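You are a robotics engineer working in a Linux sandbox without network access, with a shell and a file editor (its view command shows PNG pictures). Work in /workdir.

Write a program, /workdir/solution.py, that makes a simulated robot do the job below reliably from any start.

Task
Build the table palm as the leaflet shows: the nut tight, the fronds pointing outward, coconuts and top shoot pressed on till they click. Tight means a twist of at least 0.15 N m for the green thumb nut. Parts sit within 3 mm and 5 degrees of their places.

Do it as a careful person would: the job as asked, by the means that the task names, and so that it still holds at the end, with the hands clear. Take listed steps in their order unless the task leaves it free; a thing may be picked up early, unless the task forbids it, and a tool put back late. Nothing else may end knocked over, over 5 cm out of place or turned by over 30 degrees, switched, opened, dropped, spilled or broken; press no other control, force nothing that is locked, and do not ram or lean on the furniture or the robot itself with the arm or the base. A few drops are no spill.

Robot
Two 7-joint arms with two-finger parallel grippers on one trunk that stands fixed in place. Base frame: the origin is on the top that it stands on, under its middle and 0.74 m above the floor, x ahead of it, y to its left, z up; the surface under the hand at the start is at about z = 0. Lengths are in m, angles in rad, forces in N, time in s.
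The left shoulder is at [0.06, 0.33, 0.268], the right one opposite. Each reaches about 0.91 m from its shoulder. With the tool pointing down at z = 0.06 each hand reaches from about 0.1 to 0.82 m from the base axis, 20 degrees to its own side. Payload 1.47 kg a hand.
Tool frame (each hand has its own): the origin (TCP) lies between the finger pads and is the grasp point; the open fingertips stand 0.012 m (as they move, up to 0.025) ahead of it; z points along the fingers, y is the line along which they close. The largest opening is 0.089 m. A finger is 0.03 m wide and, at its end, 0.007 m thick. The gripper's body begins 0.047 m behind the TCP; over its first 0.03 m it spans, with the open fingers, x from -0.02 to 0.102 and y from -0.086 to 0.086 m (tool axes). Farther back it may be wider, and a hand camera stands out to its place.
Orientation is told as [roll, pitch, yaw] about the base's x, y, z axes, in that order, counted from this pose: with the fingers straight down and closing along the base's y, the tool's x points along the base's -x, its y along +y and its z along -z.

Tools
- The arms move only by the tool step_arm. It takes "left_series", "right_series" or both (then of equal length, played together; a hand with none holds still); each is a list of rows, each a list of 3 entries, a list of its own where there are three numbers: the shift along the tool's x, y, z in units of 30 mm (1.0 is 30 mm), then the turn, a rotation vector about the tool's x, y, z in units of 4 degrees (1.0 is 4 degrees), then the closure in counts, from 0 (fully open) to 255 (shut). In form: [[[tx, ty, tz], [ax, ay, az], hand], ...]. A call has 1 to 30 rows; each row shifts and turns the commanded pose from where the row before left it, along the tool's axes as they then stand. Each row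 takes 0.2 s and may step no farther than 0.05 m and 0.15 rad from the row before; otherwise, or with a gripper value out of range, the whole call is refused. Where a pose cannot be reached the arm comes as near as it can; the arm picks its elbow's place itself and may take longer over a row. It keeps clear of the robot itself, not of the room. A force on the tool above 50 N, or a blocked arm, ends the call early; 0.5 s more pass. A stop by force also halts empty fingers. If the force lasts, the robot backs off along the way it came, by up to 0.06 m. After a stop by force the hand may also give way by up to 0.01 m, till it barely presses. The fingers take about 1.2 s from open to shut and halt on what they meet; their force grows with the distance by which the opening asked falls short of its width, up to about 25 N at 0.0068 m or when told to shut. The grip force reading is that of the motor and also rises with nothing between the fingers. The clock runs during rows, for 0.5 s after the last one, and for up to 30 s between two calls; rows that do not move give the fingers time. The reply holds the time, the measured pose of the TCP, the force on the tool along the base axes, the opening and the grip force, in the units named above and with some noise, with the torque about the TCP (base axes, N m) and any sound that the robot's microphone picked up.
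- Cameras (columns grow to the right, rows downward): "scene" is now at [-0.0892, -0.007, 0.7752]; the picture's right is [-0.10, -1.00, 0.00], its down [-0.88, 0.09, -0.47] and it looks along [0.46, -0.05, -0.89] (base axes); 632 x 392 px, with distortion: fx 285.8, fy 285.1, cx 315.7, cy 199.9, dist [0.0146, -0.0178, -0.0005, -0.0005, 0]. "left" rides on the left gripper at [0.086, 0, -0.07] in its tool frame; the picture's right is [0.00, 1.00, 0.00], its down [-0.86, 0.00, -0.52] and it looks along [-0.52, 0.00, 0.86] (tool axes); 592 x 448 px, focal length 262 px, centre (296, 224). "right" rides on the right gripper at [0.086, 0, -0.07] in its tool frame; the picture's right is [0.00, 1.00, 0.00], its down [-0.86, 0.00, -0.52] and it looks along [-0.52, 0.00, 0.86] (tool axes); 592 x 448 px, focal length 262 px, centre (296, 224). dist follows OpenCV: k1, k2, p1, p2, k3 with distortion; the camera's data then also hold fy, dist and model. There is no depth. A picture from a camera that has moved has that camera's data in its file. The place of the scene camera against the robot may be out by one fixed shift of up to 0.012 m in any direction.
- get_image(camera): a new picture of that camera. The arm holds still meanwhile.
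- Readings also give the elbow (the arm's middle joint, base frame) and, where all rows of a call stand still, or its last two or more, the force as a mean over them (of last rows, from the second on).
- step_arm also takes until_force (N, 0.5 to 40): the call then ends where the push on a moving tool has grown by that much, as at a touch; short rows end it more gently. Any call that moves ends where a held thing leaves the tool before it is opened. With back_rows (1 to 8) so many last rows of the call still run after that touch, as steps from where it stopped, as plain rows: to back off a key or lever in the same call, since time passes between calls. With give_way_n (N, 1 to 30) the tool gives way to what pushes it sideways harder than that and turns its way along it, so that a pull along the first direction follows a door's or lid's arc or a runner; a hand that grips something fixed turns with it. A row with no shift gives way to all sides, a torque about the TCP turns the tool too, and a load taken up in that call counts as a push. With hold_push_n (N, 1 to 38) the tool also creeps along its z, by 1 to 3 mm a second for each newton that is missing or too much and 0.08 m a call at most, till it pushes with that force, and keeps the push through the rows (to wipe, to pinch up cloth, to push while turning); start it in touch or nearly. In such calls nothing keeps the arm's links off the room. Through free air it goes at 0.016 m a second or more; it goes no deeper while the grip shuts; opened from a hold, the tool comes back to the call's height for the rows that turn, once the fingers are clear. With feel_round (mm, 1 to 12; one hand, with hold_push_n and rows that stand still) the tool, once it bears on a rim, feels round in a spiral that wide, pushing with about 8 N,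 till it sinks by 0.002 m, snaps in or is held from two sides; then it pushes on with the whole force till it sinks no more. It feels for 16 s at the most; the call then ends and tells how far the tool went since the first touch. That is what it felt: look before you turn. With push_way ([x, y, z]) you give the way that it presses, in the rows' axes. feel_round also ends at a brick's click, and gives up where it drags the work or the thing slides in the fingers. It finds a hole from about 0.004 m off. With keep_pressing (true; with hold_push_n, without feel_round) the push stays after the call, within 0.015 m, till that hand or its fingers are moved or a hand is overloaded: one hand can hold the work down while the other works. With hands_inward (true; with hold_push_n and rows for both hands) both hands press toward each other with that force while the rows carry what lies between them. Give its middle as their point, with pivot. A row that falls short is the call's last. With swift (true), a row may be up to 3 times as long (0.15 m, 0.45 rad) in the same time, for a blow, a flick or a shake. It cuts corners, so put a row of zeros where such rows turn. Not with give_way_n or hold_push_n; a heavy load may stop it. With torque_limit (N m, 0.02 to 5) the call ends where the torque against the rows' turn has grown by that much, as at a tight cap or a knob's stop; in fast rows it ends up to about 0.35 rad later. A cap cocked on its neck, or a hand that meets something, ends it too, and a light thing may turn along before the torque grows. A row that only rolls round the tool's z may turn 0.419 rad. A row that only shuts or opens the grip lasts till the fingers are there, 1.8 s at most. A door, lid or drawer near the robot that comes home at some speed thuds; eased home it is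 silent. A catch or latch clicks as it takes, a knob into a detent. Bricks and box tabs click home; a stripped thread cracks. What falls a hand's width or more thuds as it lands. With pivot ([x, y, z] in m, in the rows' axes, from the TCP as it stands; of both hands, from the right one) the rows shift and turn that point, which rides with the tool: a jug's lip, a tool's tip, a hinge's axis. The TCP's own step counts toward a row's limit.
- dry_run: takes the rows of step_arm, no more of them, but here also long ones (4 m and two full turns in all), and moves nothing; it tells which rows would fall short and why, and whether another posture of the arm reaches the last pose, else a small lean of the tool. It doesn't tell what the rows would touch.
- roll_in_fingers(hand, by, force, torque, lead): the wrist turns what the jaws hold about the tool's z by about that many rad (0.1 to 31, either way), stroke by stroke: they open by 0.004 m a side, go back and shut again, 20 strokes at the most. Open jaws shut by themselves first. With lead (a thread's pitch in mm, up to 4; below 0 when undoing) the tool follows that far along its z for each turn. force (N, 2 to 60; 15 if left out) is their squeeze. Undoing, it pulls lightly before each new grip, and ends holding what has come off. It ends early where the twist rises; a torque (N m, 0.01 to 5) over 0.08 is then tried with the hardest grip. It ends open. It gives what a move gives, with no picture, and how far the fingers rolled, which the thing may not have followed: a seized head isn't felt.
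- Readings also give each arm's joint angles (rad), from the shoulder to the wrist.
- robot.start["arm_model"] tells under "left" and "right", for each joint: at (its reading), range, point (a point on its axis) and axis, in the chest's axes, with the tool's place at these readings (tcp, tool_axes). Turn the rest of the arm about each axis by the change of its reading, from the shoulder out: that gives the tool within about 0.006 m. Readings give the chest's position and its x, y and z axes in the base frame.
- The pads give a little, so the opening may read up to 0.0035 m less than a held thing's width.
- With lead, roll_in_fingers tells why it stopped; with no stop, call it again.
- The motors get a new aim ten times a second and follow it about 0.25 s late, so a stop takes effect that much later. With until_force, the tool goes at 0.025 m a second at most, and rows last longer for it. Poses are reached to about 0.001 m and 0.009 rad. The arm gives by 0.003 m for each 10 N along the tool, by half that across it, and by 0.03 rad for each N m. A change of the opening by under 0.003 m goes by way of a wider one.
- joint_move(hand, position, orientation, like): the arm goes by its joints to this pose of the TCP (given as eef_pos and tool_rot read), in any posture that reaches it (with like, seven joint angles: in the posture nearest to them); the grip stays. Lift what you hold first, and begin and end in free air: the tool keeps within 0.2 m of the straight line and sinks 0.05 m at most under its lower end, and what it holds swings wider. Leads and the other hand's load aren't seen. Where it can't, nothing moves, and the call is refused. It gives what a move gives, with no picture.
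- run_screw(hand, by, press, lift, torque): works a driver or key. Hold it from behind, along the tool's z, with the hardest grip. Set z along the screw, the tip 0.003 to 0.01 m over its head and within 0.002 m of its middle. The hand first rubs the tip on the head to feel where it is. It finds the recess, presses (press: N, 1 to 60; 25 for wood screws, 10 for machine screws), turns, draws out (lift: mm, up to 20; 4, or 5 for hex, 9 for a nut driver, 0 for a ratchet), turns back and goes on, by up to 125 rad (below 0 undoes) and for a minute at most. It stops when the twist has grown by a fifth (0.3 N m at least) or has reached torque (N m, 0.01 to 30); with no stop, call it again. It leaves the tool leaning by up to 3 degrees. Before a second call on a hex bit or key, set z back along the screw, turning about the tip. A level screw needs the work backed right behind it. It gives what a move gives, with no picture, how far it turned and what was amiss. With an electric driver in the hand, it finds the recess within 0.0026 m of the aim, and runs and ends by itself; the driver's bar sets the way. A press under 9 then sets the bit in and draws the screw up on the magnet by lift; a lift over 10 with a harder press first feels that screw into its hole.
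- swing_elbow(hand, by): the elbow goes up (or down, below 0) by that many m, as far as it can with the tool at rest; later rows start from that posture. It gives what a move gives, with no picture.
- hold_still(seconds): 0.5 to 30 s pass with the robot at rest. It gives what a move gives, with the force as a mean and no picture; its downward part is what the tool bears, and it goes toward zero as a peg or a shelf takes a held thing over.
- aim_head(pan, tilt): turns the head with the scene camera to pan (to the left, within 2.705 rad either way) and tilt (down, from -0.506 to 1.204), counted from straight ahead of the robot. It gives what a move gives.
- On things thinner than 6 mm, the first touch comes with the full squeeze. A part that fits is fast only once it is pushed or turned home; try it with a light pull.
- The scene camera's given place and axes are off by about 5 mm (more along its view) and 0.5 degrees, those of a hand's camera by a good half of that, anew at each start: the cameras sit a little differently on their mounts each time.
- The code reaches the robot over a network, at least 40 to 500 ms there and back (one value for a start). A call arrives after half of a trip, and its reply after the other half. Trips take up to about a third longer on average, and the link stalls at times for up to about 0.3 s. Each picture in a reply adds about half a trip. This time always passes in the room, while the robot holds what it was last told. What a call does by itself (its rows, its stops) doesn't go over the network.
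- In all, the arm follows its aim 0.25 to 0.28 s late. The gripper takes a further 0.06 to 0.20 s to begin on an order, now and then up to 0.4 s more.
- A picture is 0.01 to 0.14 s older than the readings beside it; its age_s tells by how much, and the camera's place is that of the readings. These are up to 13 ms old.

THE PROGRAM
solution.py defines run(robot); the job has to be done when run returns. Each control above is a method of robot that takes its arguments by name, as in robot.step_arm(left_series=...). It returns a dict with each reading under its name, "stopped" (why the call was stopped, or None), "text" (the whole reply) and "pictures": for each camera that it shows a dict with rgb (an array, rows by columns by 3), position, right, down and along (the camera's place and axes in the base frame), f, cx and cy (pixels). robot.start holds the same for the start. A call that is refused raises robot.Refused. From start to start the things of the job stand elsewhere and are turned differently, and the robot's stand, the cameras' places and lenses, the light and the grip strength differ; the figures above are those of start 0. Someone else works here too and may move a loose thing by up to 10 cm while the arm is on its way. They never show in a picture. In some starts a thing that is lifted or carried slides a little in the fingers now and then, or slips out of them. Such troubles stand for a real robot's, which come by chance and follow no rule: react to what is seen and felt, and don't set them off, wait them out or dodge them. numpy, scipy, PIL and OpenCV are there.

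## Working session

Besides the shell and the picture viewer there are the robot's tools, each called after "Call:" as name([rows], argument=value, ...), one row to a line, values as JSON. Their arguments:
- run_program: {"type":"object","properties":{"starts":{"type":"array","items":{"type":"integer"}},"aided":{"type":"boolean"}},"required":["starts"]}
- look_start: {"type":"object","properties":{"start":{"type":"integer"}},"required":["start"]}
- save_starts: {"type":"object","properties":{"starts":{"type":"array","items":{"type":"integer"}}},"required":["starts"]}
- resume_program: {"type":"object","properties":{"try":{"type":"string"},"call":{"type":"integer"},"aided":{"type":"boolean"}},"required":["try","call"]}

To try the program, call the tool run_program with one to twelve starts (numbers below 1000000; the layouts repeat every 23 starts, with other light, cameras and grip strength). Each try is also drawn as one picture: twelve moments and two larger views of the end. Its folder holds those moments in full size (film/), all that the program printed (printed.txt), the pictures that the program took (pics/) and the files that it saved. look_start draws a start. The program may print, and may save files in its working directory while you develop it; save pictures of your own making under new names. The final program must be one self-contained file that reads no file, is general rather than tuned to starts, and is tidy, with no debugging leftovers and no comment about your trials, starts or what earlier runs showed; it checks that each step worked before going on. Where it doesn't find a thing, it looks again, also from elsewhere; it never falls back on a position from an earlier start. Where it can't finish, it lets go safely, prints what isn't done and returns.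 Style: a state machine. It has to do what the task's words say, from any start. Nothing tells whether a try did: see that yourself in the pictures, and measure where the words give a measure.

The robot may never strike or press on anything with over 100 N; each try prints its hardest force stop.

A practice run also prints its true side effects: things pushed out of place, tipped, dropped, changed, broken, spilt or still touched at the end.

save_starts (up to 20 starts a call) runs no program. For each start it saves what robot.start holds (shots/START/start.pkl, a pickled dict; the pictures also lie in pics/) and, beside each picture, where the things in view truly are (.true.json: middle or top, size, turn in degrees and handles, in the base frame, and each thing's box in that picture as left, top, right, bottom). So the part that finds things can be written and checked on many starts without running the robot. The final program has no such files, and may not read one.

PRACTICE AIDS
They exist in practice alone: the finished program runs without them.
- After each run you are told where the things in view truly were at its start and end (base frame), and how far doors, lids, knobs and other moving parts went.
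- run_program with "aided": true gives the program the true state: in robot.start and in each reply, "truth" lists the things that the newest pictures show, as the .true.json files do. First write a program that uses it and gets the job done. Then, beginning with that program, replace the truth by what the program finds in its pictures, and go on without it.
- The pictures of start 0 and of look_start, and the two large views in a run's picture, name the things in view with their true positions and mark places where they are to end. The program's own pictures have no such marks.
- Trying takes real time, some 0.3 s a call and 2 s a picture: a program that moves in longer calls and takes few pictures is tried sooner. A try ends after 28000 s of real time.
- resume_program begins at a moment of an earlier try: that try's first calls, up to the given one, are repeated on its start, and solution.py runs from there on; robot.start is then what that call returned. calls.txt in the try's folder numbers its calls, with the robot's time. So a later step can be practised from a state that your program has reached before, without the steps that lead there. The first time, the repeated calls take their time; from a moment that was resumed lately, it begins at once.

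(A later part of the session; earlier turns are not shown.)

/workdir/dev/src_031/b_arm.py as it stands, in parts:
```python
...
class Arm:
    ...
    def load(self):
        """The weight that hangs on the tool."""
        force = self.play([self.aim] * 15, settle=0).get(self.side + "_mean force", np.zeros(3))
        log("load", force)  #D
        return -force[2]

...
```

```bash
cd /workdir; cat dev/src/h_table.py; cat runs/032_start231/pics/104_right.json; ls runs/032_start231/pics/*.png | tail -42 | xargs -n1 basename | tr '\n' ' '
```

```text
@dataclass(eq=False)
class Part:
    """Its state is "loose", "held", "built" or, if it has turned out to be something else, "stranger"."""
    shape: Shape
    pose: np.ndarray
    state: str = "loose"
    score: float = 0.0
    confirmed: bool = False
    failures: list = field(default_factory=list)

    @property
    def middle(self):
        return carry(self.pose, self.shape.middle)

    @property
    def solids(self):
        return [carry(self.pose, solid) for solid in self.shape.solids]

    @property
    def footprint(self):
        mask = np.zeros(MAP_CELLS, np.uint8)
        for solid in self.solids:
            mark_footprint(mask, solid)
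        return mask > 0


TRUNK_PLATE = grid((-0.12, 0.076), (-0.03, 0.03), (0.075, 0.115))
LINK_RADIUS = 0.045
# What a hand keeps off, as ends and radius: for the left arm, from its own shoulder's foot or from the parked arm's.
OWN_FOOT = [((0, 0, 0), (0, 0, 0.163), 0.085), ((0, 0, 0), (0, 0, 0.3), 0.072)]
PARKED_ARM = [((0, 0, 0), (0, 0, 0.6), 0.081), ((0.062, 0.03, 0.273), (0.055, 0.031, 0.382), 0.071)]
MAST = [((-0.06, 0, 0.1), (-0.11, 0, 0.8), 0.025)]


def bulk(arm, load):
    """Points all over the hand and what it holds, in the tool's frame."""
    return np.vstack(hand_points(round(arm.gap, 2)) + (() if load is None else (load,)))


class Table:
    """All that is known of the things on the table, and how the arms get about among them."""

    def __init__(self, arms):
        self.arms, self.parts = arms, []
        self.clutter = np.zeros(MAP_CELLS, np.float32)
        self.top = np.zeros(MAP_CELLS, bool)
        self.feet = np.zeros(MAP_CELLS, np.float32)
        for arm in arms:
            self.feet[footprint(circle(0.064, 0, centre=arm.shoulder))] = 0.015
            self.feet[footprint(circle(0.05, 0, centre=arm.shoulder))] = 0.33
        self.feet[footprint(circle(0.052, 0))] = 0.075
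        self.feet[footprint(grid((-0.1, 0.02), (-0.02, 0.02), (0,)))] = 0.8
        self.columns = np.maximum(self.feet, footprint(TRUNK_PLATE) * np.float32(TRUNK_PLATE[:, 2].max()))

    def other(self, arm):
        return self.arms[arm is self.arms[0]]

    def those(self, state, shape=None):
        return [part for part in self.parts if part.state == state and shape in (None, part.shape)]

    def lacking(self):
        """How many parts of each shape are not known to be anywhere."""
        known = [part.shape for part in self.parts if part.state != "stranger"]
        return {shape: count - known.count(shape) for shape, count in KIT.items() if known.count(shape) < count}

    def map_clutter(self, scans):
        """Maps what the scans show besides the known parts and the robot."""
        layers = np.array([scan.heights_apart_from(self.parts, [other for other in scans if other is not scan])
                           for scan in scans])
        seen = np.isfinite(layers).any(0) & (widened(self.columns, 0.016) == 0)
        highest, usual = np.zeros((2,) + MAP_CELLS, np.float32)
        highest[seen], usual[seen] = np.nanmax(layers[:, seen], 0), np.nanmedian(layers[:, seen], 0)
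        hidden = widened(np.uint8(sum((part.footprint for part in self.parts), np.zeros(MAP_CELLS)) > 0), 0.012) > 0
        self.clutter = np.maximum(tall_things(highest, ~seen), low_things(usual, ~seen, hidden)) * ~hidden
        if self.parts:
            self.top |= footprint(np.array([part.middle for part in self.parts]), 0.04)

    def admit(self, part):
        """Adds a part that may so far have been mapped as clutter."""
        self.parts.append(part)
        self.clutter[(widened(np.uint8(part.footprint), 0.012) > 0) & (self.clutter < 0.061)] = 0

    def forget_strangers(self):
        """Turns them into clutter, among which a part may yet be found."""
        for part in self.those("stranger"):
            self.clutter = np.maximum(self.clutter, part.footprint * np.float32(np.vstack(part.solids)[:, 2].max()))
            self.parts.remove(part)

    def relief(self, *left_out):
        tops = [(solid[:, 2].max(), solid) for part in self.parts if part not in left_out and part.state != "held"
                for solid in part.solids]
        heights = np.zeros(MAP_CELLS, np.float32)
        for top, corners in sorted(tops, key=first):
            mark_footprint(heights, corners, top)
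        return Relief(np.maximum(heights, self.clutter), self.columns)

    def elbow_room(self, arm, poses, links, gap):
        """How far the hand and the links stay off the rest of the robot, the other arm parked."""
        hand, room = carry(poses, hand_outline(round(gap, 2))), np.full(len(poses), 0.1)
        for capsules, foot in ((OWN_FOOT, arm.shoulder), (PARKED_ARM, self.other(arm).shoulder), (MAST, np.zeros(3))):
            for points, girth in [(hand, 0)] + [(links, LINK_RADIUS)] * (capsules is not OWN_FOOT):
                local = (points - foot * (1, 1, 0)) * (1, arm.outward, 1)
                near = norm(local[..., :2]).min(1) < 0.25
                for start, end, radius in capsules if near.any() else ():
                    apart = distance_to_segment(local[near], start, end).min(1)
                    room[near] = np.minimum(room[near], apart - radius - girth)
        return room

    def judge(self, arm, poses, gap, relief):
        """A cost for each tool pose: infinite where it is out of reach or touches something."""
        costs = np.full(len(poses), np.inf)
        clear = np.nonzero(relief.hand_clearance(poses, gap) > 0.5 * MM)[0]
        if len(clear):
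            joints, room = arm.postures(poses[clear])
            clear, joints, room = clear[room > 0.03], joints[room > 0.03], room[room > 0.03]
        if len(clear):
            links = arm.links(joints)
            crowding = -self.elbow_room(arm, poses[clear], links, gap)
            strain = 4 * np.maximum(0.45 - room, 0) + 120 * np.maximum(crowding + 0.02, 0)
            strain += 0.1 * np.abs(joints[:, 6]) + 0.3 * np.maximum(np.abs(joints[:, 4]) - 0.8, 0)
            headroom = relief.arm_clearance(links)
            strain += 60 * np.maximum(0.025 - headroom, 0)
            costs[clear] = np.where((crowding < 0) & (headroom > 0), strain, np.inf)
        return costs

    def lifted(self, arm, poses, points, relief, level):
        """The poses raised to pass over everything (`level`: with no slope), and how well the arm can take them."""
        line = poses[:, 2, 3].copy()
        needed = line - relief.clearance(carry(poses, points), 0.016) + 0.016
        for _ in range(3):
            needed = ndimage.maximum_filter1d(needed, 3)
            floor = np.maximum(needed, min(line[0], line[-1]) if level else line)
            poses[:, 2, 3] = np.minimum(np.maximum.accumulate(floor), np.maximum.accumulate(floor[::-1])[::-1])
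            joints, room = arm.postures(poses)
            links = arm.links(joints)
            lacking = np.maximum(-relief.arm_clearance(links), 0)
            if lacking.max() < 2 * MM and poses[:, 2, 3].max() < 0.55:
                return poses, min(room.min(), 10 * self.elbow_room(arm, poses, links, arm.gap).min())
            needed = np.where(lacking > 0, poses[:, 2, 3] + lacking + 5 * MM, needed)
        return poses, -np.inf

    def route(self, arm, goal, relief, load=None):
        """Poses that lead up, over everything and straight down to goal, or None."""
        points = bulk(arm, load)
        start, end = arm.polar(arm.aim, arm.joints[6]), arm.polar(goal, arm.postures(goal[None])[0][0, 6])
        detours = [[np.r_[radius, station[1:4], lean * station[4:]] for station in (start, end)]
                   for radius, lean in ((0.42, 0), (0.3, 1), (0.3, 0), (0.55, 1), (0.23, 1), (0.23, 0))]
        awkward = []
        for detour in [[]] + detours:
            poses = np.array([arm.aim] + arm.sweep([start, *detour, end]))
            poses, ease = self.lifted(arm, poses, points, relief, load is not None)
            path = [arm.aim]
            for pose in [*poses, goal] if np.isfinite(ease) else ():
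                if norm(difference(pose, path[-1])) > 1e-4:
                    path += straight(path[-1], pose, 0.045 if load is None else 0.035, 0.14)
            path = path[1:] or path
            if ease > 0 and arm.reaches(path):
                return path
            if -np.inf < ease <= 0:
                awkward.append((-ease, path))
        return next((path for _, path in sorted(awkward, key=first)[:3] if arm.reaches(path)), None)

    def perch(self, arm, pose):
        """The place high up, between the shoulder and a pose, where the arm can safely move by its joints."""
        _, bearing, _, twist, _, _ = arm.polar(pose)
        bearing = arm.outward * np.clip(arm.outward * bearing, -60 * DEG * self.other(arm).parked, 100 * DEG)
        return arm.from_polar(0.42, bearing, HIGH, np.clip(twist, -2.7, 2.7))

    def edge_toward(self, arm, goal, relief, load):
        """A straight way that touches nothing and brings the hand nearer to goal or more upright, or None."""
        points, gain = bulk(arm, load), goal[2, 3] - arm.aim[2, 3]
        righting = np.cross(UP, arm.aim[:3, 2])
        changes = [np.r_[way, share * righting] for way in grid((-0.07, 0, 0.07), (-0.07, 0, 0.07), (0, gain / 3, gain))
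                   for share in (0, 0.5, 1)[:1 + 2 * (norm(righting) > 0.1)] if share or norm(way) > 0.02]
        for change in sorted(changes, key=lambda change: norm(arm.aim[:3, 3] + change[:3] - goal[:3, 3])):
            passed = np.array(straight(arm.aim, nudged(arm.aim, change), 0.01, 0.03))
            path, plumb = straight(arm.aim, passed[-1]), not np.delete(change, 2).any()
            if (plumb or relief.clearance(carry(passed, points), CELL).min() > 0) and arm.reaches(path):
                return path
        return None

    def rise(self, arm, load=None):
        """Brings the hand up to its perch, or near it."""
        for _ in range(6):
            perch, relief = self.perch(arm, arm.aim), self.relief()
            if arm.aim[2, 3] > HIGH - 0.03 and norm(arm.aim[:3, 3] - perch[:3, 3]) < 0.2:
                return
            path = self.route(arm, perch, relief, load) or self.edge_toward(arm, perch, relief, load)
            if path is None:
                break
            arm.play(path)
        raise Setback("the hand can't rise")

    def park(self, arm):
        if not arm.parked:
            self.rise(arm)
            arm.swing_to(arm.parking)

    def way_to(self, arm, goal, relief, load=None, bearable_drift=-1):
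        """A route to goal, for which an arm that is parked, has wandered far or finds none first swings round."""
        path = None if arm.parked or arm.drift > 1.0 else self.route(arm, goal, relief, load)
        if path is None and (arm.parked or arm.drift > bearable_drift):
            self.rise(arm, load)
            arm.swing_to(self.perch(arm, goal))
            path = self.route(arm, goal, relief, load)
        return path

    def vantage_points(self, arm, target, radius, distance, tilts, relief):
        """Tool poses from which the arm's camera sees a thing, and their costs."""
        sight = (LENS @ arm.mount)[:3] @ np.array([[0, 0], [-0.22, 0], [0.975, 0], [0, 1]])
        options = list(itertools.product(np.arange(0, 360, 24) * DEG, np.array(tilts) * DEG,
                                         np.array([1, 1.25, 1.6, 2.1]) * distance))
        poses = np.array([tool_pose(target, yaw, tilt) @ shift(*-(sight @ (far, 1))) for yaw, tilt, far in options])
        costs = self.judge(arm, poses, arm.gap, relief) + [2.5 * (far / distance - 1) for _, _, far in options]
        eyes = carry(poses, LENS[:3, 3])
        costs[~relief.open_sight(eyes, target, radius) | (relief.hand_clearance(poses, arm.gap) < 0.015)] = np.inf
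        return poses, costs

    def views_of(self, arm, target, radius, distance, apart, tilts=(-25, -5, 20, 42)):
        """Yields pictures of a place, each from another side."""
        relief = self.relief()
        poses, costs = self.vantage_points(arm, target, radius, distance, tilts, relief)
        sights = carry(poses, LENS[:3, 3]) - target
        twists = np.array([arm.polar(pose)[3] for pose in poses])
        while np.isfinite(costs).any():
            best = np.argmin(costs + 0.35 * np.abs(twists - arm.polar(arm.aim, arm.joints[6])[3]))
            path = self.way_to(arm, poses[best], relief, bearable_drift=0.5)
            costs[best] = np.inf
            if path is not None:
                arm.play(path, settle=2)
                costs += 6 * np.maximum(1 - angle_between(sights, sights[best]) / apart, 0)
                yield arm.look()

    def overviews_of(self, arm, target):
        return self.views_of(arm, target, 0.03, 0.3, 45 * DEG, (10, 25, 45))

    def scans_of(self, arm, place):
        """Yields scans of the table round a place, each from another side."""
        for view in self.overviews_of(arm, np.r_[place[:2], 0.02]):
            station, views = arm.aim, [view]
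            inward = turn(z=heading(arm.shoulder - station[:3, 3]))
            for step in ((0, 0.05, 0), (0.05, 0, 0)):
                goals = (shift(*carry(inward, step) * sign) @ station for sign in (1, -1))
                path = next(filter(None, (self.route(arm, goal, self.relief()) for goal in goals)), None)
                if path:
                    arm.play(path, settle=2)
                    views.append(arm.look())
            if len(views) == 3:
                yield Scan(views)


SURVEYS = [[(0.28, -50, 10), (0.28, 10, 10), (0.28, 70, 10), (0.54, 45, 22), (0.54, 3, 22), (0.54, -38, 22)],
           [(0.25, -25, 0), (0.25, 40, 0), (0.25, 105, 0), (0.58, 75, 32), (0.58, 25, 32), (0.58, -18, 32)],
           [(0.4, -45, 20), (0.4, 25, 20), (0.4, 95, 20), (0.66, 55, 42), (0.66, 12, 42), (0.66, -30, 42)]]
SURVEY_HEIGHT = 0.38


def survey(arms, stations):
    """Both hands pass over the table, side by side, and take three pictures at each station (radius, bearing, tilt)."""
    trios = []
    for arm in arms:
        arm.closure = 255
    mirrored = [station for _, ring in itertools.groupby(stations, lambda station: station[0])
                for station in list(ring)[::-1]]
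    for pair in zip(stations, mirrored):
        views = {arm: [] for arm in arms}
        for offset in ((0, 0), (0, 0.06), (0.06, 0)):
            paths = {}
            for arm, (radius, bearing, tilt) in zip(arms, pair):
                bearing = arm.outward * bearing * DEG
                station = arm.from_polar(radius, bearing, SURVEY_HEIGHT, tilt=tilt * DEG)
                paths[arm] = arm.arc(shift(*turn(z=bearing)[:2, :2] @ offset) @ station)
            play_together(paths, settle=2)
            for arm in arms:
                views[arm].append(arm.look())
        trios += [trio for trio in views.values() if norm(trio[0].eye - trio[2].eye) > 0.04]
    return trios

{"position": [0.5602, -0.3601, 0.072], "right": [-0.9951, -0.0994, 0.0047], "down": [-0.0328, 0.3723, 0.9276], "along": [-0.0939, 0.9228, -0.3737], "f": 262.1, "cx": 296.0, "cy": 224.0, "age_s": 0.043}059_right.png 061_left.png 062_right.png 064_left.png 065_right.png 073_right.png 077_right.png 081_right.png 084_right.png 088_right.png 092_right.png 096_right.png 102_right.png 104_right.png 108_right.png 118_right.png 123_right.png 126_right.png 130_right.png 133_right.png 137_right.png 140_right.png 148_right.png 151_right.png 154_right.png 158_right.png 161_right.png 165_right.png 172_right.png 175_right.png 179_right.png 182_right.png 185_right.png 188_right.png 195_right.png 198_right.png 205_right.png 208_right.png 215_right.png 218_right.png 225_right.png 228_right.png 
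```

```bash
cd /workdir; cat dev/src/b_arm.py; cat dev/src/g_terrain.py
```

```text
# ---------------------------------------------------------------- arms

OPEN, SHUT = 0.0885, 0.0
ROWS_PER_CALL = 30
HIGH = 0.4
PLAIN_RANGE = np.array([[-4, 4], [-1.2, 4], [-4, 4], [0.45, 4], [-2.35, 2.35], [0.1, 4], [-2.95, 2.95]])


def fingertip(gap):
    """How far the fingertips stand ahead of the TCP at this opening."""
    return np.interp(gap, [0, .008, .019, .037, .054, .072, .0885],
                     [.0238, .0243, .0244, .0236, .0214, .0175, .0113])


class Arm:
    """One arm: its kinematics, the pose it was last told, and its moves."""

    def __init__(self, robot, side):
        self.robot, self.side, self.readings = robot, side, robot.start
        model = robot.start["arm_model"][side]
        chest = frame(robot.start["chest position"], np.transpose(robot.start["chest axes"]))
        self.rest = np.array(model["at"])
        self.limits = np.clip(model["range"], PLAIN_RANGE[:, :1], PLAIN_RANGE[:, 1:])
        self.axes = unit(np.array(model["axis"]) @ chest[:3, :3].T)
        self.pivots = carry(chest, model["point"])
        self.rest_pose = chest @ frame(model["tcp"], Rotation.from_matrix(np.transpose(model["tool_axes"])).as_matrix())
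        self.shoulder = self.pivots[0]
        self.outward = np.sign(self.shoulder[1])
        self.bias = np.zeros(3)
        self.mount = np.eye(4)
        self.closure, self.heard = 0, []
        self.aim, self.aim_weight = self.pose, 1

    @property
    def pose(self):
        axes = Rotation.from_euler("xyz", self.readings[self.side + "_tool_rot"]).as_matrix()
        return frame(self.bias + self.readings[self.side + "_eef_pos"], axes @ DOWNWARD)

    @property
    def joints(self):
        return np.array(self.readings[self.side + "_joint angles"])

    @property
    def gap(self):
        return self.readings[self.side + "_finger_gap"]

    @property
    def force(self):
        return np.array(self.readings[self.side + "_ft_force"])

    @property
    def twist(self):
        return self.polar(self.pose, self.joints[6])[3]

    @property
    def drift(self):
        """How far the joints have wandered from the plain posture, in which the elbow is on top."""
        return np.abs(self.joints - self.postures(self.pose[None])[0][0])[[2, 4, 5]].max()

    @property
    def parking(self):
        return self.from_polar(0.46, self.outward * 70 * DEG, HIGH)

    @property
    def parked(self):
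        return norm(self.aim[:3, 3] - self.parking[:3, 3]) < 0.03

    def chain(self, joints):
        """Tool poses, joint axes and joint pivots for a stack of postures."""
        link = np.tile(np.eye(4), (len(joints), 1, 1))
        axes, pivots = [], []
        for axis, pivot, angles in zip(self.axes, self.pivots, (joints - self.rest).T):
            axes.append(link[:, :3, :3] @ axis)
            pivots.append(carry(link, pivot))
            hinge = np.tile(np.eye(4), (len(joints), 1, 1))
            hinge[:, :3, :3] = Rotation.from_rotvec(np.outer(angles, axis)).as_matrix()
            hinge[:, :3, 3] = pivot - hinge[:, :3, :3] @ pivot
            link = link @ hinge
        return link @ self.rest_pose, np.stack(axes, 1), np.stack(pivots, 1)

    def links(self, joints):
        """Points along the forearm and the wrist, for a stack of postures.

        The more the tool leans sideways, the more the arm may swing its elbow out, so those points are added."""
        poses, _, pivots = self.chain(joints)
        sway = -0.45 * self.outward * joints[:, 4:5]
        swing = Rotation.from_rotvec(sway * unit(pivots[:, 6] - pivots[:, 1]))
        swung = [pivots[:, 1] + swing.apply(pivots[:, joint] - pivots[:, 1]) - 0.11 * np.abs(sway) * UP
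                 for joint in (3, 5)]
        spans = [(pivots[:, 3], pivots[:, 5]), (pivots[:, 5], poses[:, :3, 3] - 0.25 * poses[:, :3, 2]), swung]
        share = np.linspace(0, 1, 8)[:, None, None]
        return np.concatenate([start + share * (end - start) for start, end in spans]).swapaxes(0, 1)

    def postures(self, poses):
        """The plain postures for a stack of tool poses, and each one's room to its limits (below 0: out of reach)."""
        wrists = poses[:, :3, 3] - 0.15 * poses[:, :3, 2] - self.shoulder
        bearing = heading(wrists)
        twist = wrap(tool_angles(poses)[0] - bearing)
        lean = np.arcsin(np.clip(np.sum(poses[:, :2, 2] * unit(wrists[:, :2]), axis=1), -1, 1))
        zero = np.zeros(len(poses))
        lift = np.interp(norm(wrists[:, :2]), [0.2, 0.45, 0.72], [-0.5, 0.2, 0.9])
        bend = np.interp(norm(wrists[:, :2]), [0.2, 0.45, 0.72], [2.9, 2.2, 1.0])
        joints = np.c_[-self.outward * bearing, lift, zero, bend, zero, np.pi - lift - bend - lean,
                       self.outward * twist]
        free = [0, 1, 3, 4, 5, 6]
        for _ in range(14):
            reached, axes, pivots = self.chain(joints)
            error = np.c_[poses[:, :3, 3] - reached[:, :3, 3],
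                          0.3 * spin(poses[:, :3, :3] @ np.swapaxes(reached[:, :3, :3], 1, 2))]
            levers = np.concatenate([np.cross(axes, reached[:, None, :3, 3] - pivots), 0.3 * axes], 2)[:, free]
            normal = levers @ np.swapaxes(levers, 1, 2) + 1e-4 * np.eye(6)
            step = np.linalg.solve(normal, levers @ error[..., None])[..., 0]
            joints[:, free] += step / np.maximum(1, np.abs(step).max(1) / 0.5)[:, None]
        room = np.minimum(joints - self.limits[:, 0], self.limits[:, 1] - joints)
        return joints, np.where(norm(error) < 1 * MM, room.min(1), -1.0)

    def polar(self, pose, wound=None):
        """Radius, bearing and height about the shoulder, the hand's twist against that bearing, tilt and roll."""
        offset = pose[:3, 3] - self.shoulder
        yaw, tilt, roll = tool_angles(pose)
        twist = yaw - heading(offset)
        near = 0.0 if wound is None else self.outward * wound
        return np.array([norm(offset[:2]), heading(offset), pose[2, 3], near + wrap(twist - near), tilt, roll])

    def from_polar(self, radius, bearing, height, twist=0.0, tilt=0.0, roll=0.0):
        x, y = self.shoulder[:2] + radius * np.array([np.cos(bearing), np.sin(bearing)])
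        return tool_pose((x, y, height), bearing + twist, tilt, roll)

    def sweep(self, stations):
        """Poses that lead round the shoulder from one polar station through the others."""
        poses = []
        for start, end in zip(stations, stations[1:]):
            change = end - start
            length = norm(np.array([change[0], change[1] * max(start[0], end[0]), change[2]]))
            turning = max(abs(change[1] + change[3]), abs(change[3]), abs(change[1])) + norm(change[4:])
            count = int(max(1, np.ceil(length / 0.034), np.ceil(turning / 0.135)))
            poses += [self.from_polar(*(start + change * k / count)) for k in range(1, count + 1)]
        return poses

    def arc(self, goal):
        """Poses that lead to goal without winding the wrist past its ends."""
        return self.sweep([self.polar(self.aim, self.joints[6]), self.polar(goal)])

    def rows(self, poses, start=None):
        rows, before = [], self.aim if start is None else start
        for pose in poses:
            step = inverse(before) @ pose
            rows.append([(step[:3, 3] / 0.03).tolist(), (spin(step) / (4 * DEG)).tolist(), self.closure])
            before = pose
        return rows

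    def reaches(self, poses):
        """Whether the robot itself says that it can follow these poses."""
        stride = int(np.ceil(len(poses) / ROWS_PER_CALL))
        try:
            reply = self.robot.dry_run(**{self.side + "_series": self.rows(poses[::-1][::stride][::-1])})
        except self.robot.Refused:
            return False
        return not reply.get(self.side + " hand would fall short")

    def note(self, reply, aim=None):
        """Takes a reply in; without `aim` the commanded pose is unknown and is taken from the readings."""
        self.readings = reply
        self.heard += re.findall(r"\w+", " ".join(re.findall(r"heard:(.*)", reply["text"])))
        if aim is None:
            self.aim, self.aim_weight = self.pose, 1
        else:
            self.aim = aim
        return reply

    def play(self, poses, settle=1, **options):
        """Follows the poses, a row each; gives the last reply."""
        poses = list(poses) + [poses[-1]] * settle
        for begin in range(0, len(poses), ROWS_PER_CALL):
            part = poses[begin:begin + ROWS_PER_CALL]
            reply = self.robot.step_arm(**{self.side + "_series": self.rows(part)}, **options)
            if spoilt(reply) or "hold_push_n" in options or "give_way_n" in options:
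                return self.note(reply)
            self.note(reply, part[-1])
        if settle > 1 and norm(self.force) < 2.5:
            self.aim_weight = min(self.aim_weight + 1, 8)
            self.aim = nudged(self.aim, difference(self.pose, self.aim) / self.aim_weight)
        return reply

    def swing_to(self, goal):
        """Goes to goal by the joints, into the plain posture; where the robot finds no such way, round the shoulder."""
        orientation = Rotation.from_matrix(goal[:3, :3] @ DOWNWARD).as_euler("xyz")
        try:
            return self.note(self.robot.joint_move(hand=self.side, position=(goal[:3, 3] - self.bias).tolist(),
                                                   orientation=orientation.tolist(),
                                                   like=self.postures(goal[None])[0][0].tolist()))
        except self.robot.Refused:
            return self.play(self.arc(goal))

    def glide(self, goal, step=0.03, **options):
        return self.play(straight(self.aim, goal, step), **options)

    def close_in(self, goal, force=5):
        """Goes straight to goal, the last bit from where the tool is measured to be. False if it meets something."""
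        way = self.aim[:3, 3] - goal[:3, 3]
        for pose in (shift(*unit(way) * min(norm(way), 4 * MM)) @ goal, goal):
            reply = self.glide(pose, 5 * MM, settle=2, until_force=force)
            if spoilt(reply):
                return False
            self.aim = self.pose
        return True

    def move_by(self, way, step=0.01, **options):
        return self.glide(shift(*way) @ self.aim, step, **options)

    def roll(self, angle, rate, **options):
        """Turns the tool about its own z by `rate` a row."""
        count = max(1, int(np.ceil(abs(angle) / rate)))
        return self.play([self.aim @ turn(z=angle * k / count) for k in range(1, count + 1)], **options)

    def set_gap(self, gap):
        self.closure = 255 if gap <= SHUT else int(np.clip(round((0.0905 - gap) / 0.000358), 0, 255))
        return self.play([self.aim], settle=0)

    def load(self):
        """The weight that hangs on the tool."""
        force = self.play([self.aim] * 15, settle=0).get(self.side + "_mean force", np.zeros(3))
        log("load", force)  #D
        return -force[2]

    def look(self):
        view = View(self.robot.get_image(camera=self.side)["pictures"][self.side], self)
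        correction = 0.6 * np.clip(view.tool[:3, 3] - self.pose[:3, 3], -1.5 * MM, 1.5 * MM)
        self.bias, self.aim = self.bias + correction, shift(*correction) @ self.aim
        return view


def spoilt(reply):
    """Whether a move was stopped or fell short."""
    return bool(reply["stopped"]) or "out of reach" in reply["text"]


def play_together(paths, settle=1):
    """Moves both arms at once, each along its own poses."""
    length = max(len(poses) for poses in paths.values()) + settle
    paths = {arm: list(poses) + [poses[-1]] * (length - len(poses)) for arm, poses in paths.items()}
    for begin in range(0, length, ROWS_PER_CALL):
        parts = {arm: poses[begin:begin + ROWS_PER_CALL] for arm, poses in paths.items()}
        reply = next(iter(paths)).robot.step_arm(**{arm.side + "_series": arm.rows(parts[arm]) for arm in paths})
        for arm in paths:
            arm.note(reply, None if spoilt(reply) else parts[arm][-1])
        if spoilt(reply):
            return False
    return True


# ---------------------------------------------------------------- what stands on the table

CELL = 4 * MM
MAP_CORNER = np.array([-0.4, -1.15])
MAP_CELLS = (400, 575)


def cells(points):
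    index = np.floor((points[..., :2] - MAP_CORNER) / CELL).astype(int)
    return np.clip(index[..., 0], 0, MAP_CELLS[0] - 1), np.clip(index[..., 1], 0, MAP_CELLS[1] - 1)


def mark_footprint(mask, points, value=1):
    outline = cv2.convexHull((((points[:, :2] - MAP_CORNER) / CELL - 0.5)[:, ::-1] * 16).astype(np.int32))
    return cv2.fillConvexPoly(mask, outline, float(value), shift=4)


def footprint(points, margin=0.0):
    """The map's cells under a convex solid."""
    return widened(mark_footprint(np.zeros(MAP_CELLS, np.uint8), points), margin) > 0


def widened(heights, margin):
    size = 2 * int(round(margin / CELL)) + 1
    return cv2.dilate(heights, cv2.getStructuringElement(cv2.MORPH_ELLIPSE, (size, size)))


class Scan:
    """What three pictures, taken side by side, show of the things' surfaces."""

    def __init__(self, views):
        self.views, self.view = views, views[0]
        self.points = surface_points(views)
        columns, rows = np.rint(self.view.project(self.points)).astype(int).T
        self.colours = self.view.colour[rows, columns]
        self.level = np.median(np.r_[0, self.points[np.abs(self.points[:, 2]) < 0.008, 2]])
        self.heights = np.full(self.view.rgb.shape[:2], -1, np.float32)
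        self.heights[rows, columns] = self.points[:, 2]

    def verdict(self, points):
        """+1 for points that this scan sees too, -1 for points that it sees through."""
        pixels = np.rint(self.view.project(points))
        near = sample(cv2.dilate(self.heights, np.ones((7, 7))) + 1, pixels) - 1
        here = sample(self.heights + 1, pixels) - 1
        tolerance = 0.008 + 0.1 * points[:, 2]
        return 1 * (np.abs(near - points[:, 2]) < tolerance) - 1 * ((here > -0.5) & (near < points[:, 2] - tolerance))

    def heights_apart_from(self, parts, others):
        """The height over each cell (NaN: not seen), without the parts and without what the other scans see through."""
        masks = np.zeros((2,) + self.heights.shape, np.uint8)
        for part in parts:
            for corners in part.solids:
                if self.view.local(corners)[:, 2].min() > 0.02:
                    self.view.paint(masks[int(corners[:, 2].max() > 0.07)], corners, 1)
        low, tall = (sample(widened(mask, 9 * CELL), self.view.project(self.points)) > 0 for mask in masks)
        points = self.points[(self.points[:, 2] > -0.015) & ~tall & ~(low & (self.points[:, 2] < 0.08))]
        raised = points[:, 2] > 0.012
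        if raised.any():
            raised[raised] = sum(other.verdict(points[raised]) for other in others) < 0
        points = points[~raised]
        heights = np.full(MAP_CELLS, -1, np.float32)
        np.maximum.at(heights, cells(points), np.maximum(points[:, 2] - self.level, 0))
        heights = np.minimum(heights, ndimage.rank_filter(heights, -3, 3))
        return np.where(heights < 0, np.nan, heights)


def tall_things(heights, unseen):
    """Things that stand high, their gaps filled. They may slope down on any side where no ground was seen."""
    tall = np.where(heights > 0.06, heights, 0)
    patches, _ = ndimage.label(widened(np.uint8(tall > 0), 5 * CELL))
    sizes = np.bincount(patches[tall > 0], minlength=patches.max() + 1)
    tall[sizes[patches] < 14] = 0
    slope = np.where(sizes[patches] > 150, tall, 0)
    distance, nearest = ndimage.distance_transform_edt(tall == 0, return_indices=True)
    nearby = np.minimum(tall[tuple(nearest)] + 1.7 * CELL * np.float32(distance), tall.max())
    for patch in np.nonzero(sizes > 150)[0]:
        outline = footprint(MAP_CORNER + (np.argwhere((patches == patch) & (tall > 0)) + 0.5) * CELL)
        tall = np.where(outline & (tall == 0), nearby, tall)
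    for _ in range(20):
        slope = np.maximum(slope, widened(slope, 2 * CELL) - 3.5 * CELL)
    ground = ndimage.uniform_filter(np.float32(~unseen & (heights < 0.011)), 5) > 0.4
    return np.where(unseen & (widened(np.uint8(ground), 5 * CELL) == 0), np.maximum(slope, tall), tall)


def low_things(heights, unseen, hidden):
    """Things that lie low. The scans show them too wide, so they are trimmed, except toward what is hidden."""
    heights = np.where(unseen, -widened(-widened(heights, 4 * CELL), 4 * CELL), heights)
    heights = np.where(hidden, 0.06, cv2.medianBlur(np.minimum(heights, 0.06), 5))
    heights = -widened(-heights, 2 * CELL)
    patches, _ = ndimage.label((heights > 0.009) & ~hidden)
    return heights * (patches > 0) * (np.bincount(patches.ravel())[patches] > 25)


class Relief:
    """Heights over the table, for keeping clear of things."""

    def __init__(self, heights, columns):
        self.heights, self.columns, self.cache = heights, columns, {}

    def clearance(self, points, margin, with_columns=True):
        """How far the lowest of each set of points stays above whatever lies within `margin` of it."""
        key = margin, with_columns
        if key not in self.cache:
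            self.cache[key] = widened(np.maximum(self.heights, self.columns * with_columns), margin)
        return (points[..., 2] - self.cache[key][cells(points)]).min(-1)

    def hand_clearance(self, poses, gap):
        fingers, body = hand_points(round(gap, 3))
        return np.minimum(self.clearance(carry(poses, fingers), CELL),
                          self.clearance(carry(poses, body), 2 * CELL) - 0.005)

    def arm_clearance(self, links):
        return self.clearance(links, 0.056, with_columns=False) - 0.056

    def open_sight(self, eyes, target, radius):
        """Whether nothing stands between each eye and a thing of this radius."""
        way = eyes - target
        steps = np.arange(radius + 0.012, 0.3, CELL)[:, None, None]
        points = target + np.minimum(steps, norm(way)[:, None]) * unit(way)
        return self.clearance(points.swapaxes(0, 1), 2 * CELL) > 0


def skin(solids, spacing):
    """Points on and in convex solids, at most about `spacing` apart."""
    points = []
    for solid in solids:
        for corners in solid[ConvexHull(solid).simplices]:
            count = int(np.ceil(norm(corners - np.roll(corners, 1, 0)).max() / spacing))
            shares = np.array([(a, b, count - a - b) for a in range(count + 1) for b in range(count + 1 - a)]) / count
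            points.append(shares @ corners)
    points = np.vstack(solids + points)
    return points[np.unique(np.rint(points / spacing), axis=0, return_index=True)[1]]


@lru_cache(maxsize=None)
def hand_outline(gap):
    return np.vstack(hand_solids(gap) + [skin(hand_solids(gap), 0.035)])


@lru_cache(maxsize=None)
def hand_points(gap):
    solids = hand_solids(gap)
    return (np.vstack([solids[0], solids[2], skin([solids[0], solids[2]], 0.006)]),
            skin([solids[1], solids[3], *solids[4:]], 0.016))
```

View /workdir/runs/032_start231/film.png

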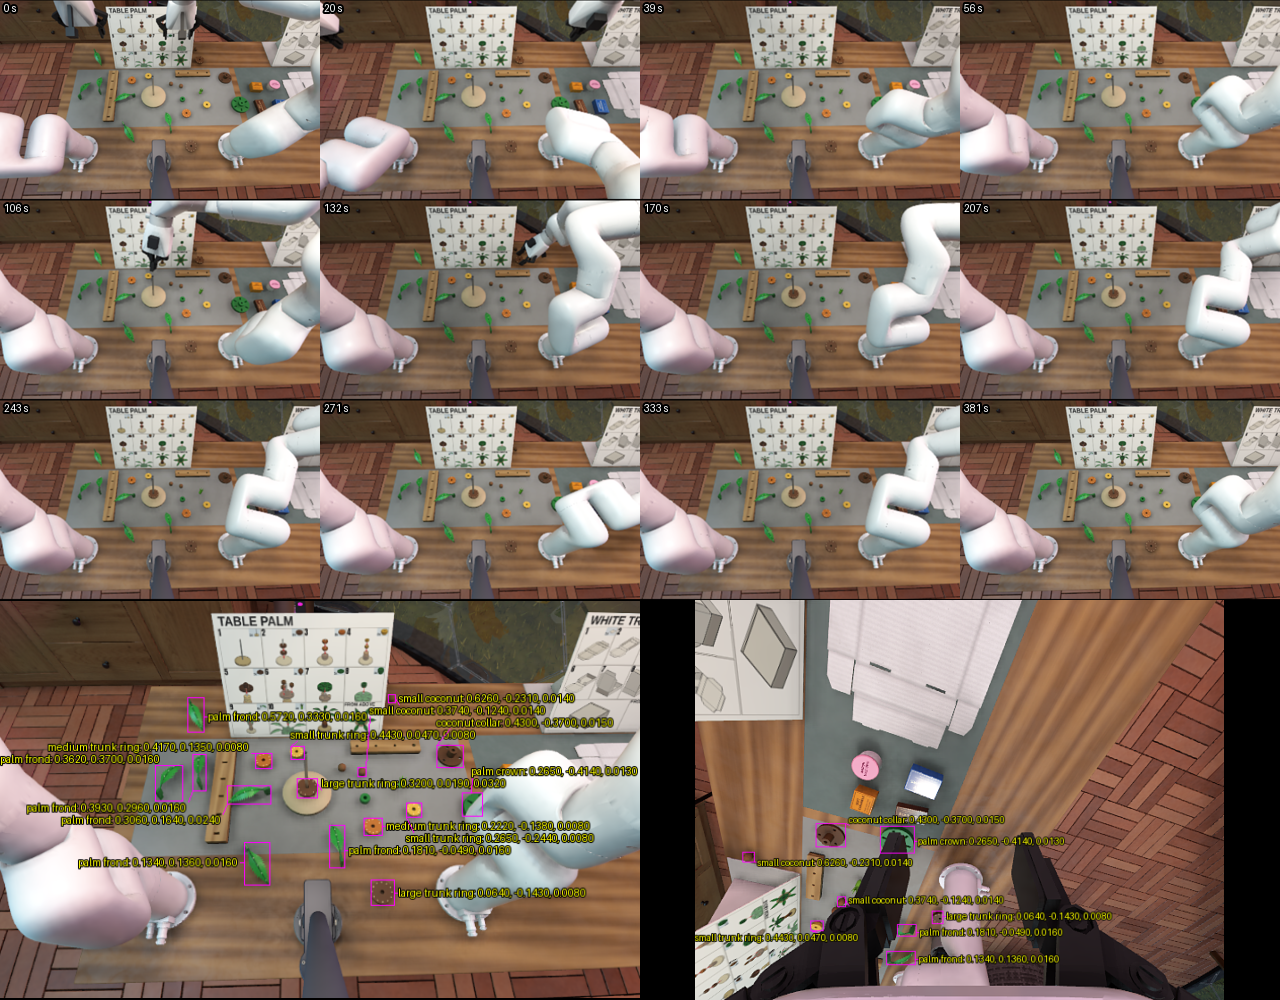

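```bash
cd /workdir/runs/032_start231/pics; python3 - <<'E'
import cv2,json,numpy as np
ns=['096','104','108','118','123','126','130','133','137','140','148','151']
ims=[]
for n in ns:
    im=cv2.imread(n+'_right.png'); j=json.load(open(n+'_right.json'))
    p=np.array(j['position']);a=np.array(j['along'])
    print(n,p,a,(p-a*p[2]/a[2]).round(3))
    cv2.putText(im,n,(5,25),0,0.8,(0,0,255),2); ims.append(cv2.resize(im,None,fx=.7,fy=.7,interpolation=cv2.INTER_AREA))
cv2.imwrite('/tmp/m231.png',np.vstack([np.hstack(ims[i:i+4]) for i in (0,4,8)]))
E
```

```text
096 [ 0.5584 -0.3607  0.0703] [-0.0848  0.9251 -0.3702] [ 0.542 -0.185  0.   ]
104 [ 0.5602 -0.3601  0.072 ] [-0.0939  0.9228 -0.3737] [ 0.542 -0.182  0.   ]
108 [0.377  0.1211 0.2511] [-0.4618 -0.8045 -0.3735] [ 0.067 -0.42   0.   ]
118 [0.3785 0.1196 0.0962] [-0.4689 -0.8004 -0.3733] [ 0.258 -0.087  0.   ]
123 [ 0.4494 -1.067   0.1733] [ 0.1777 -0.077  -0.9811] [ 0.481 -1.081  0.   ]
126 [ 0.4645 -1.0453  0.1693] [ 0.1292 -0.137  -0.9821] [ 0.487 -1.069  0.   ]
130 [ 0.4494 -1.0686  0.1673] [ 0.1682 -0.0769 -0.9828] [ 0.478 -1.082  0.   ]
133 [ 0.4649 -1.047   0.1684] [ 0.1276 -0.1389 -0.982 ] [ 0.487 -1.071  0.   ]
137 [ 0.4456 -1.0687  0.1697] [ 0.1695 -0.0718 -0.9829] [ 0.475 -1.081  0.   ]
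140 [ 0.5138 -0.987   0.268 ] [-0.0194 -0.1861 -0.9824] [ 0.509 -1.038  0.   ]
148 [ 0.452  -1.0687  0.1649] [ 0.1728 -0.0779 -0.9818] [ 0.481 -1.082  0.   ]
151 [ 0.4646 -1.0479  0.1642] [ 0.1282 -0.1405 -0.9817] [ 0.486 -1.071  0.   ]
```

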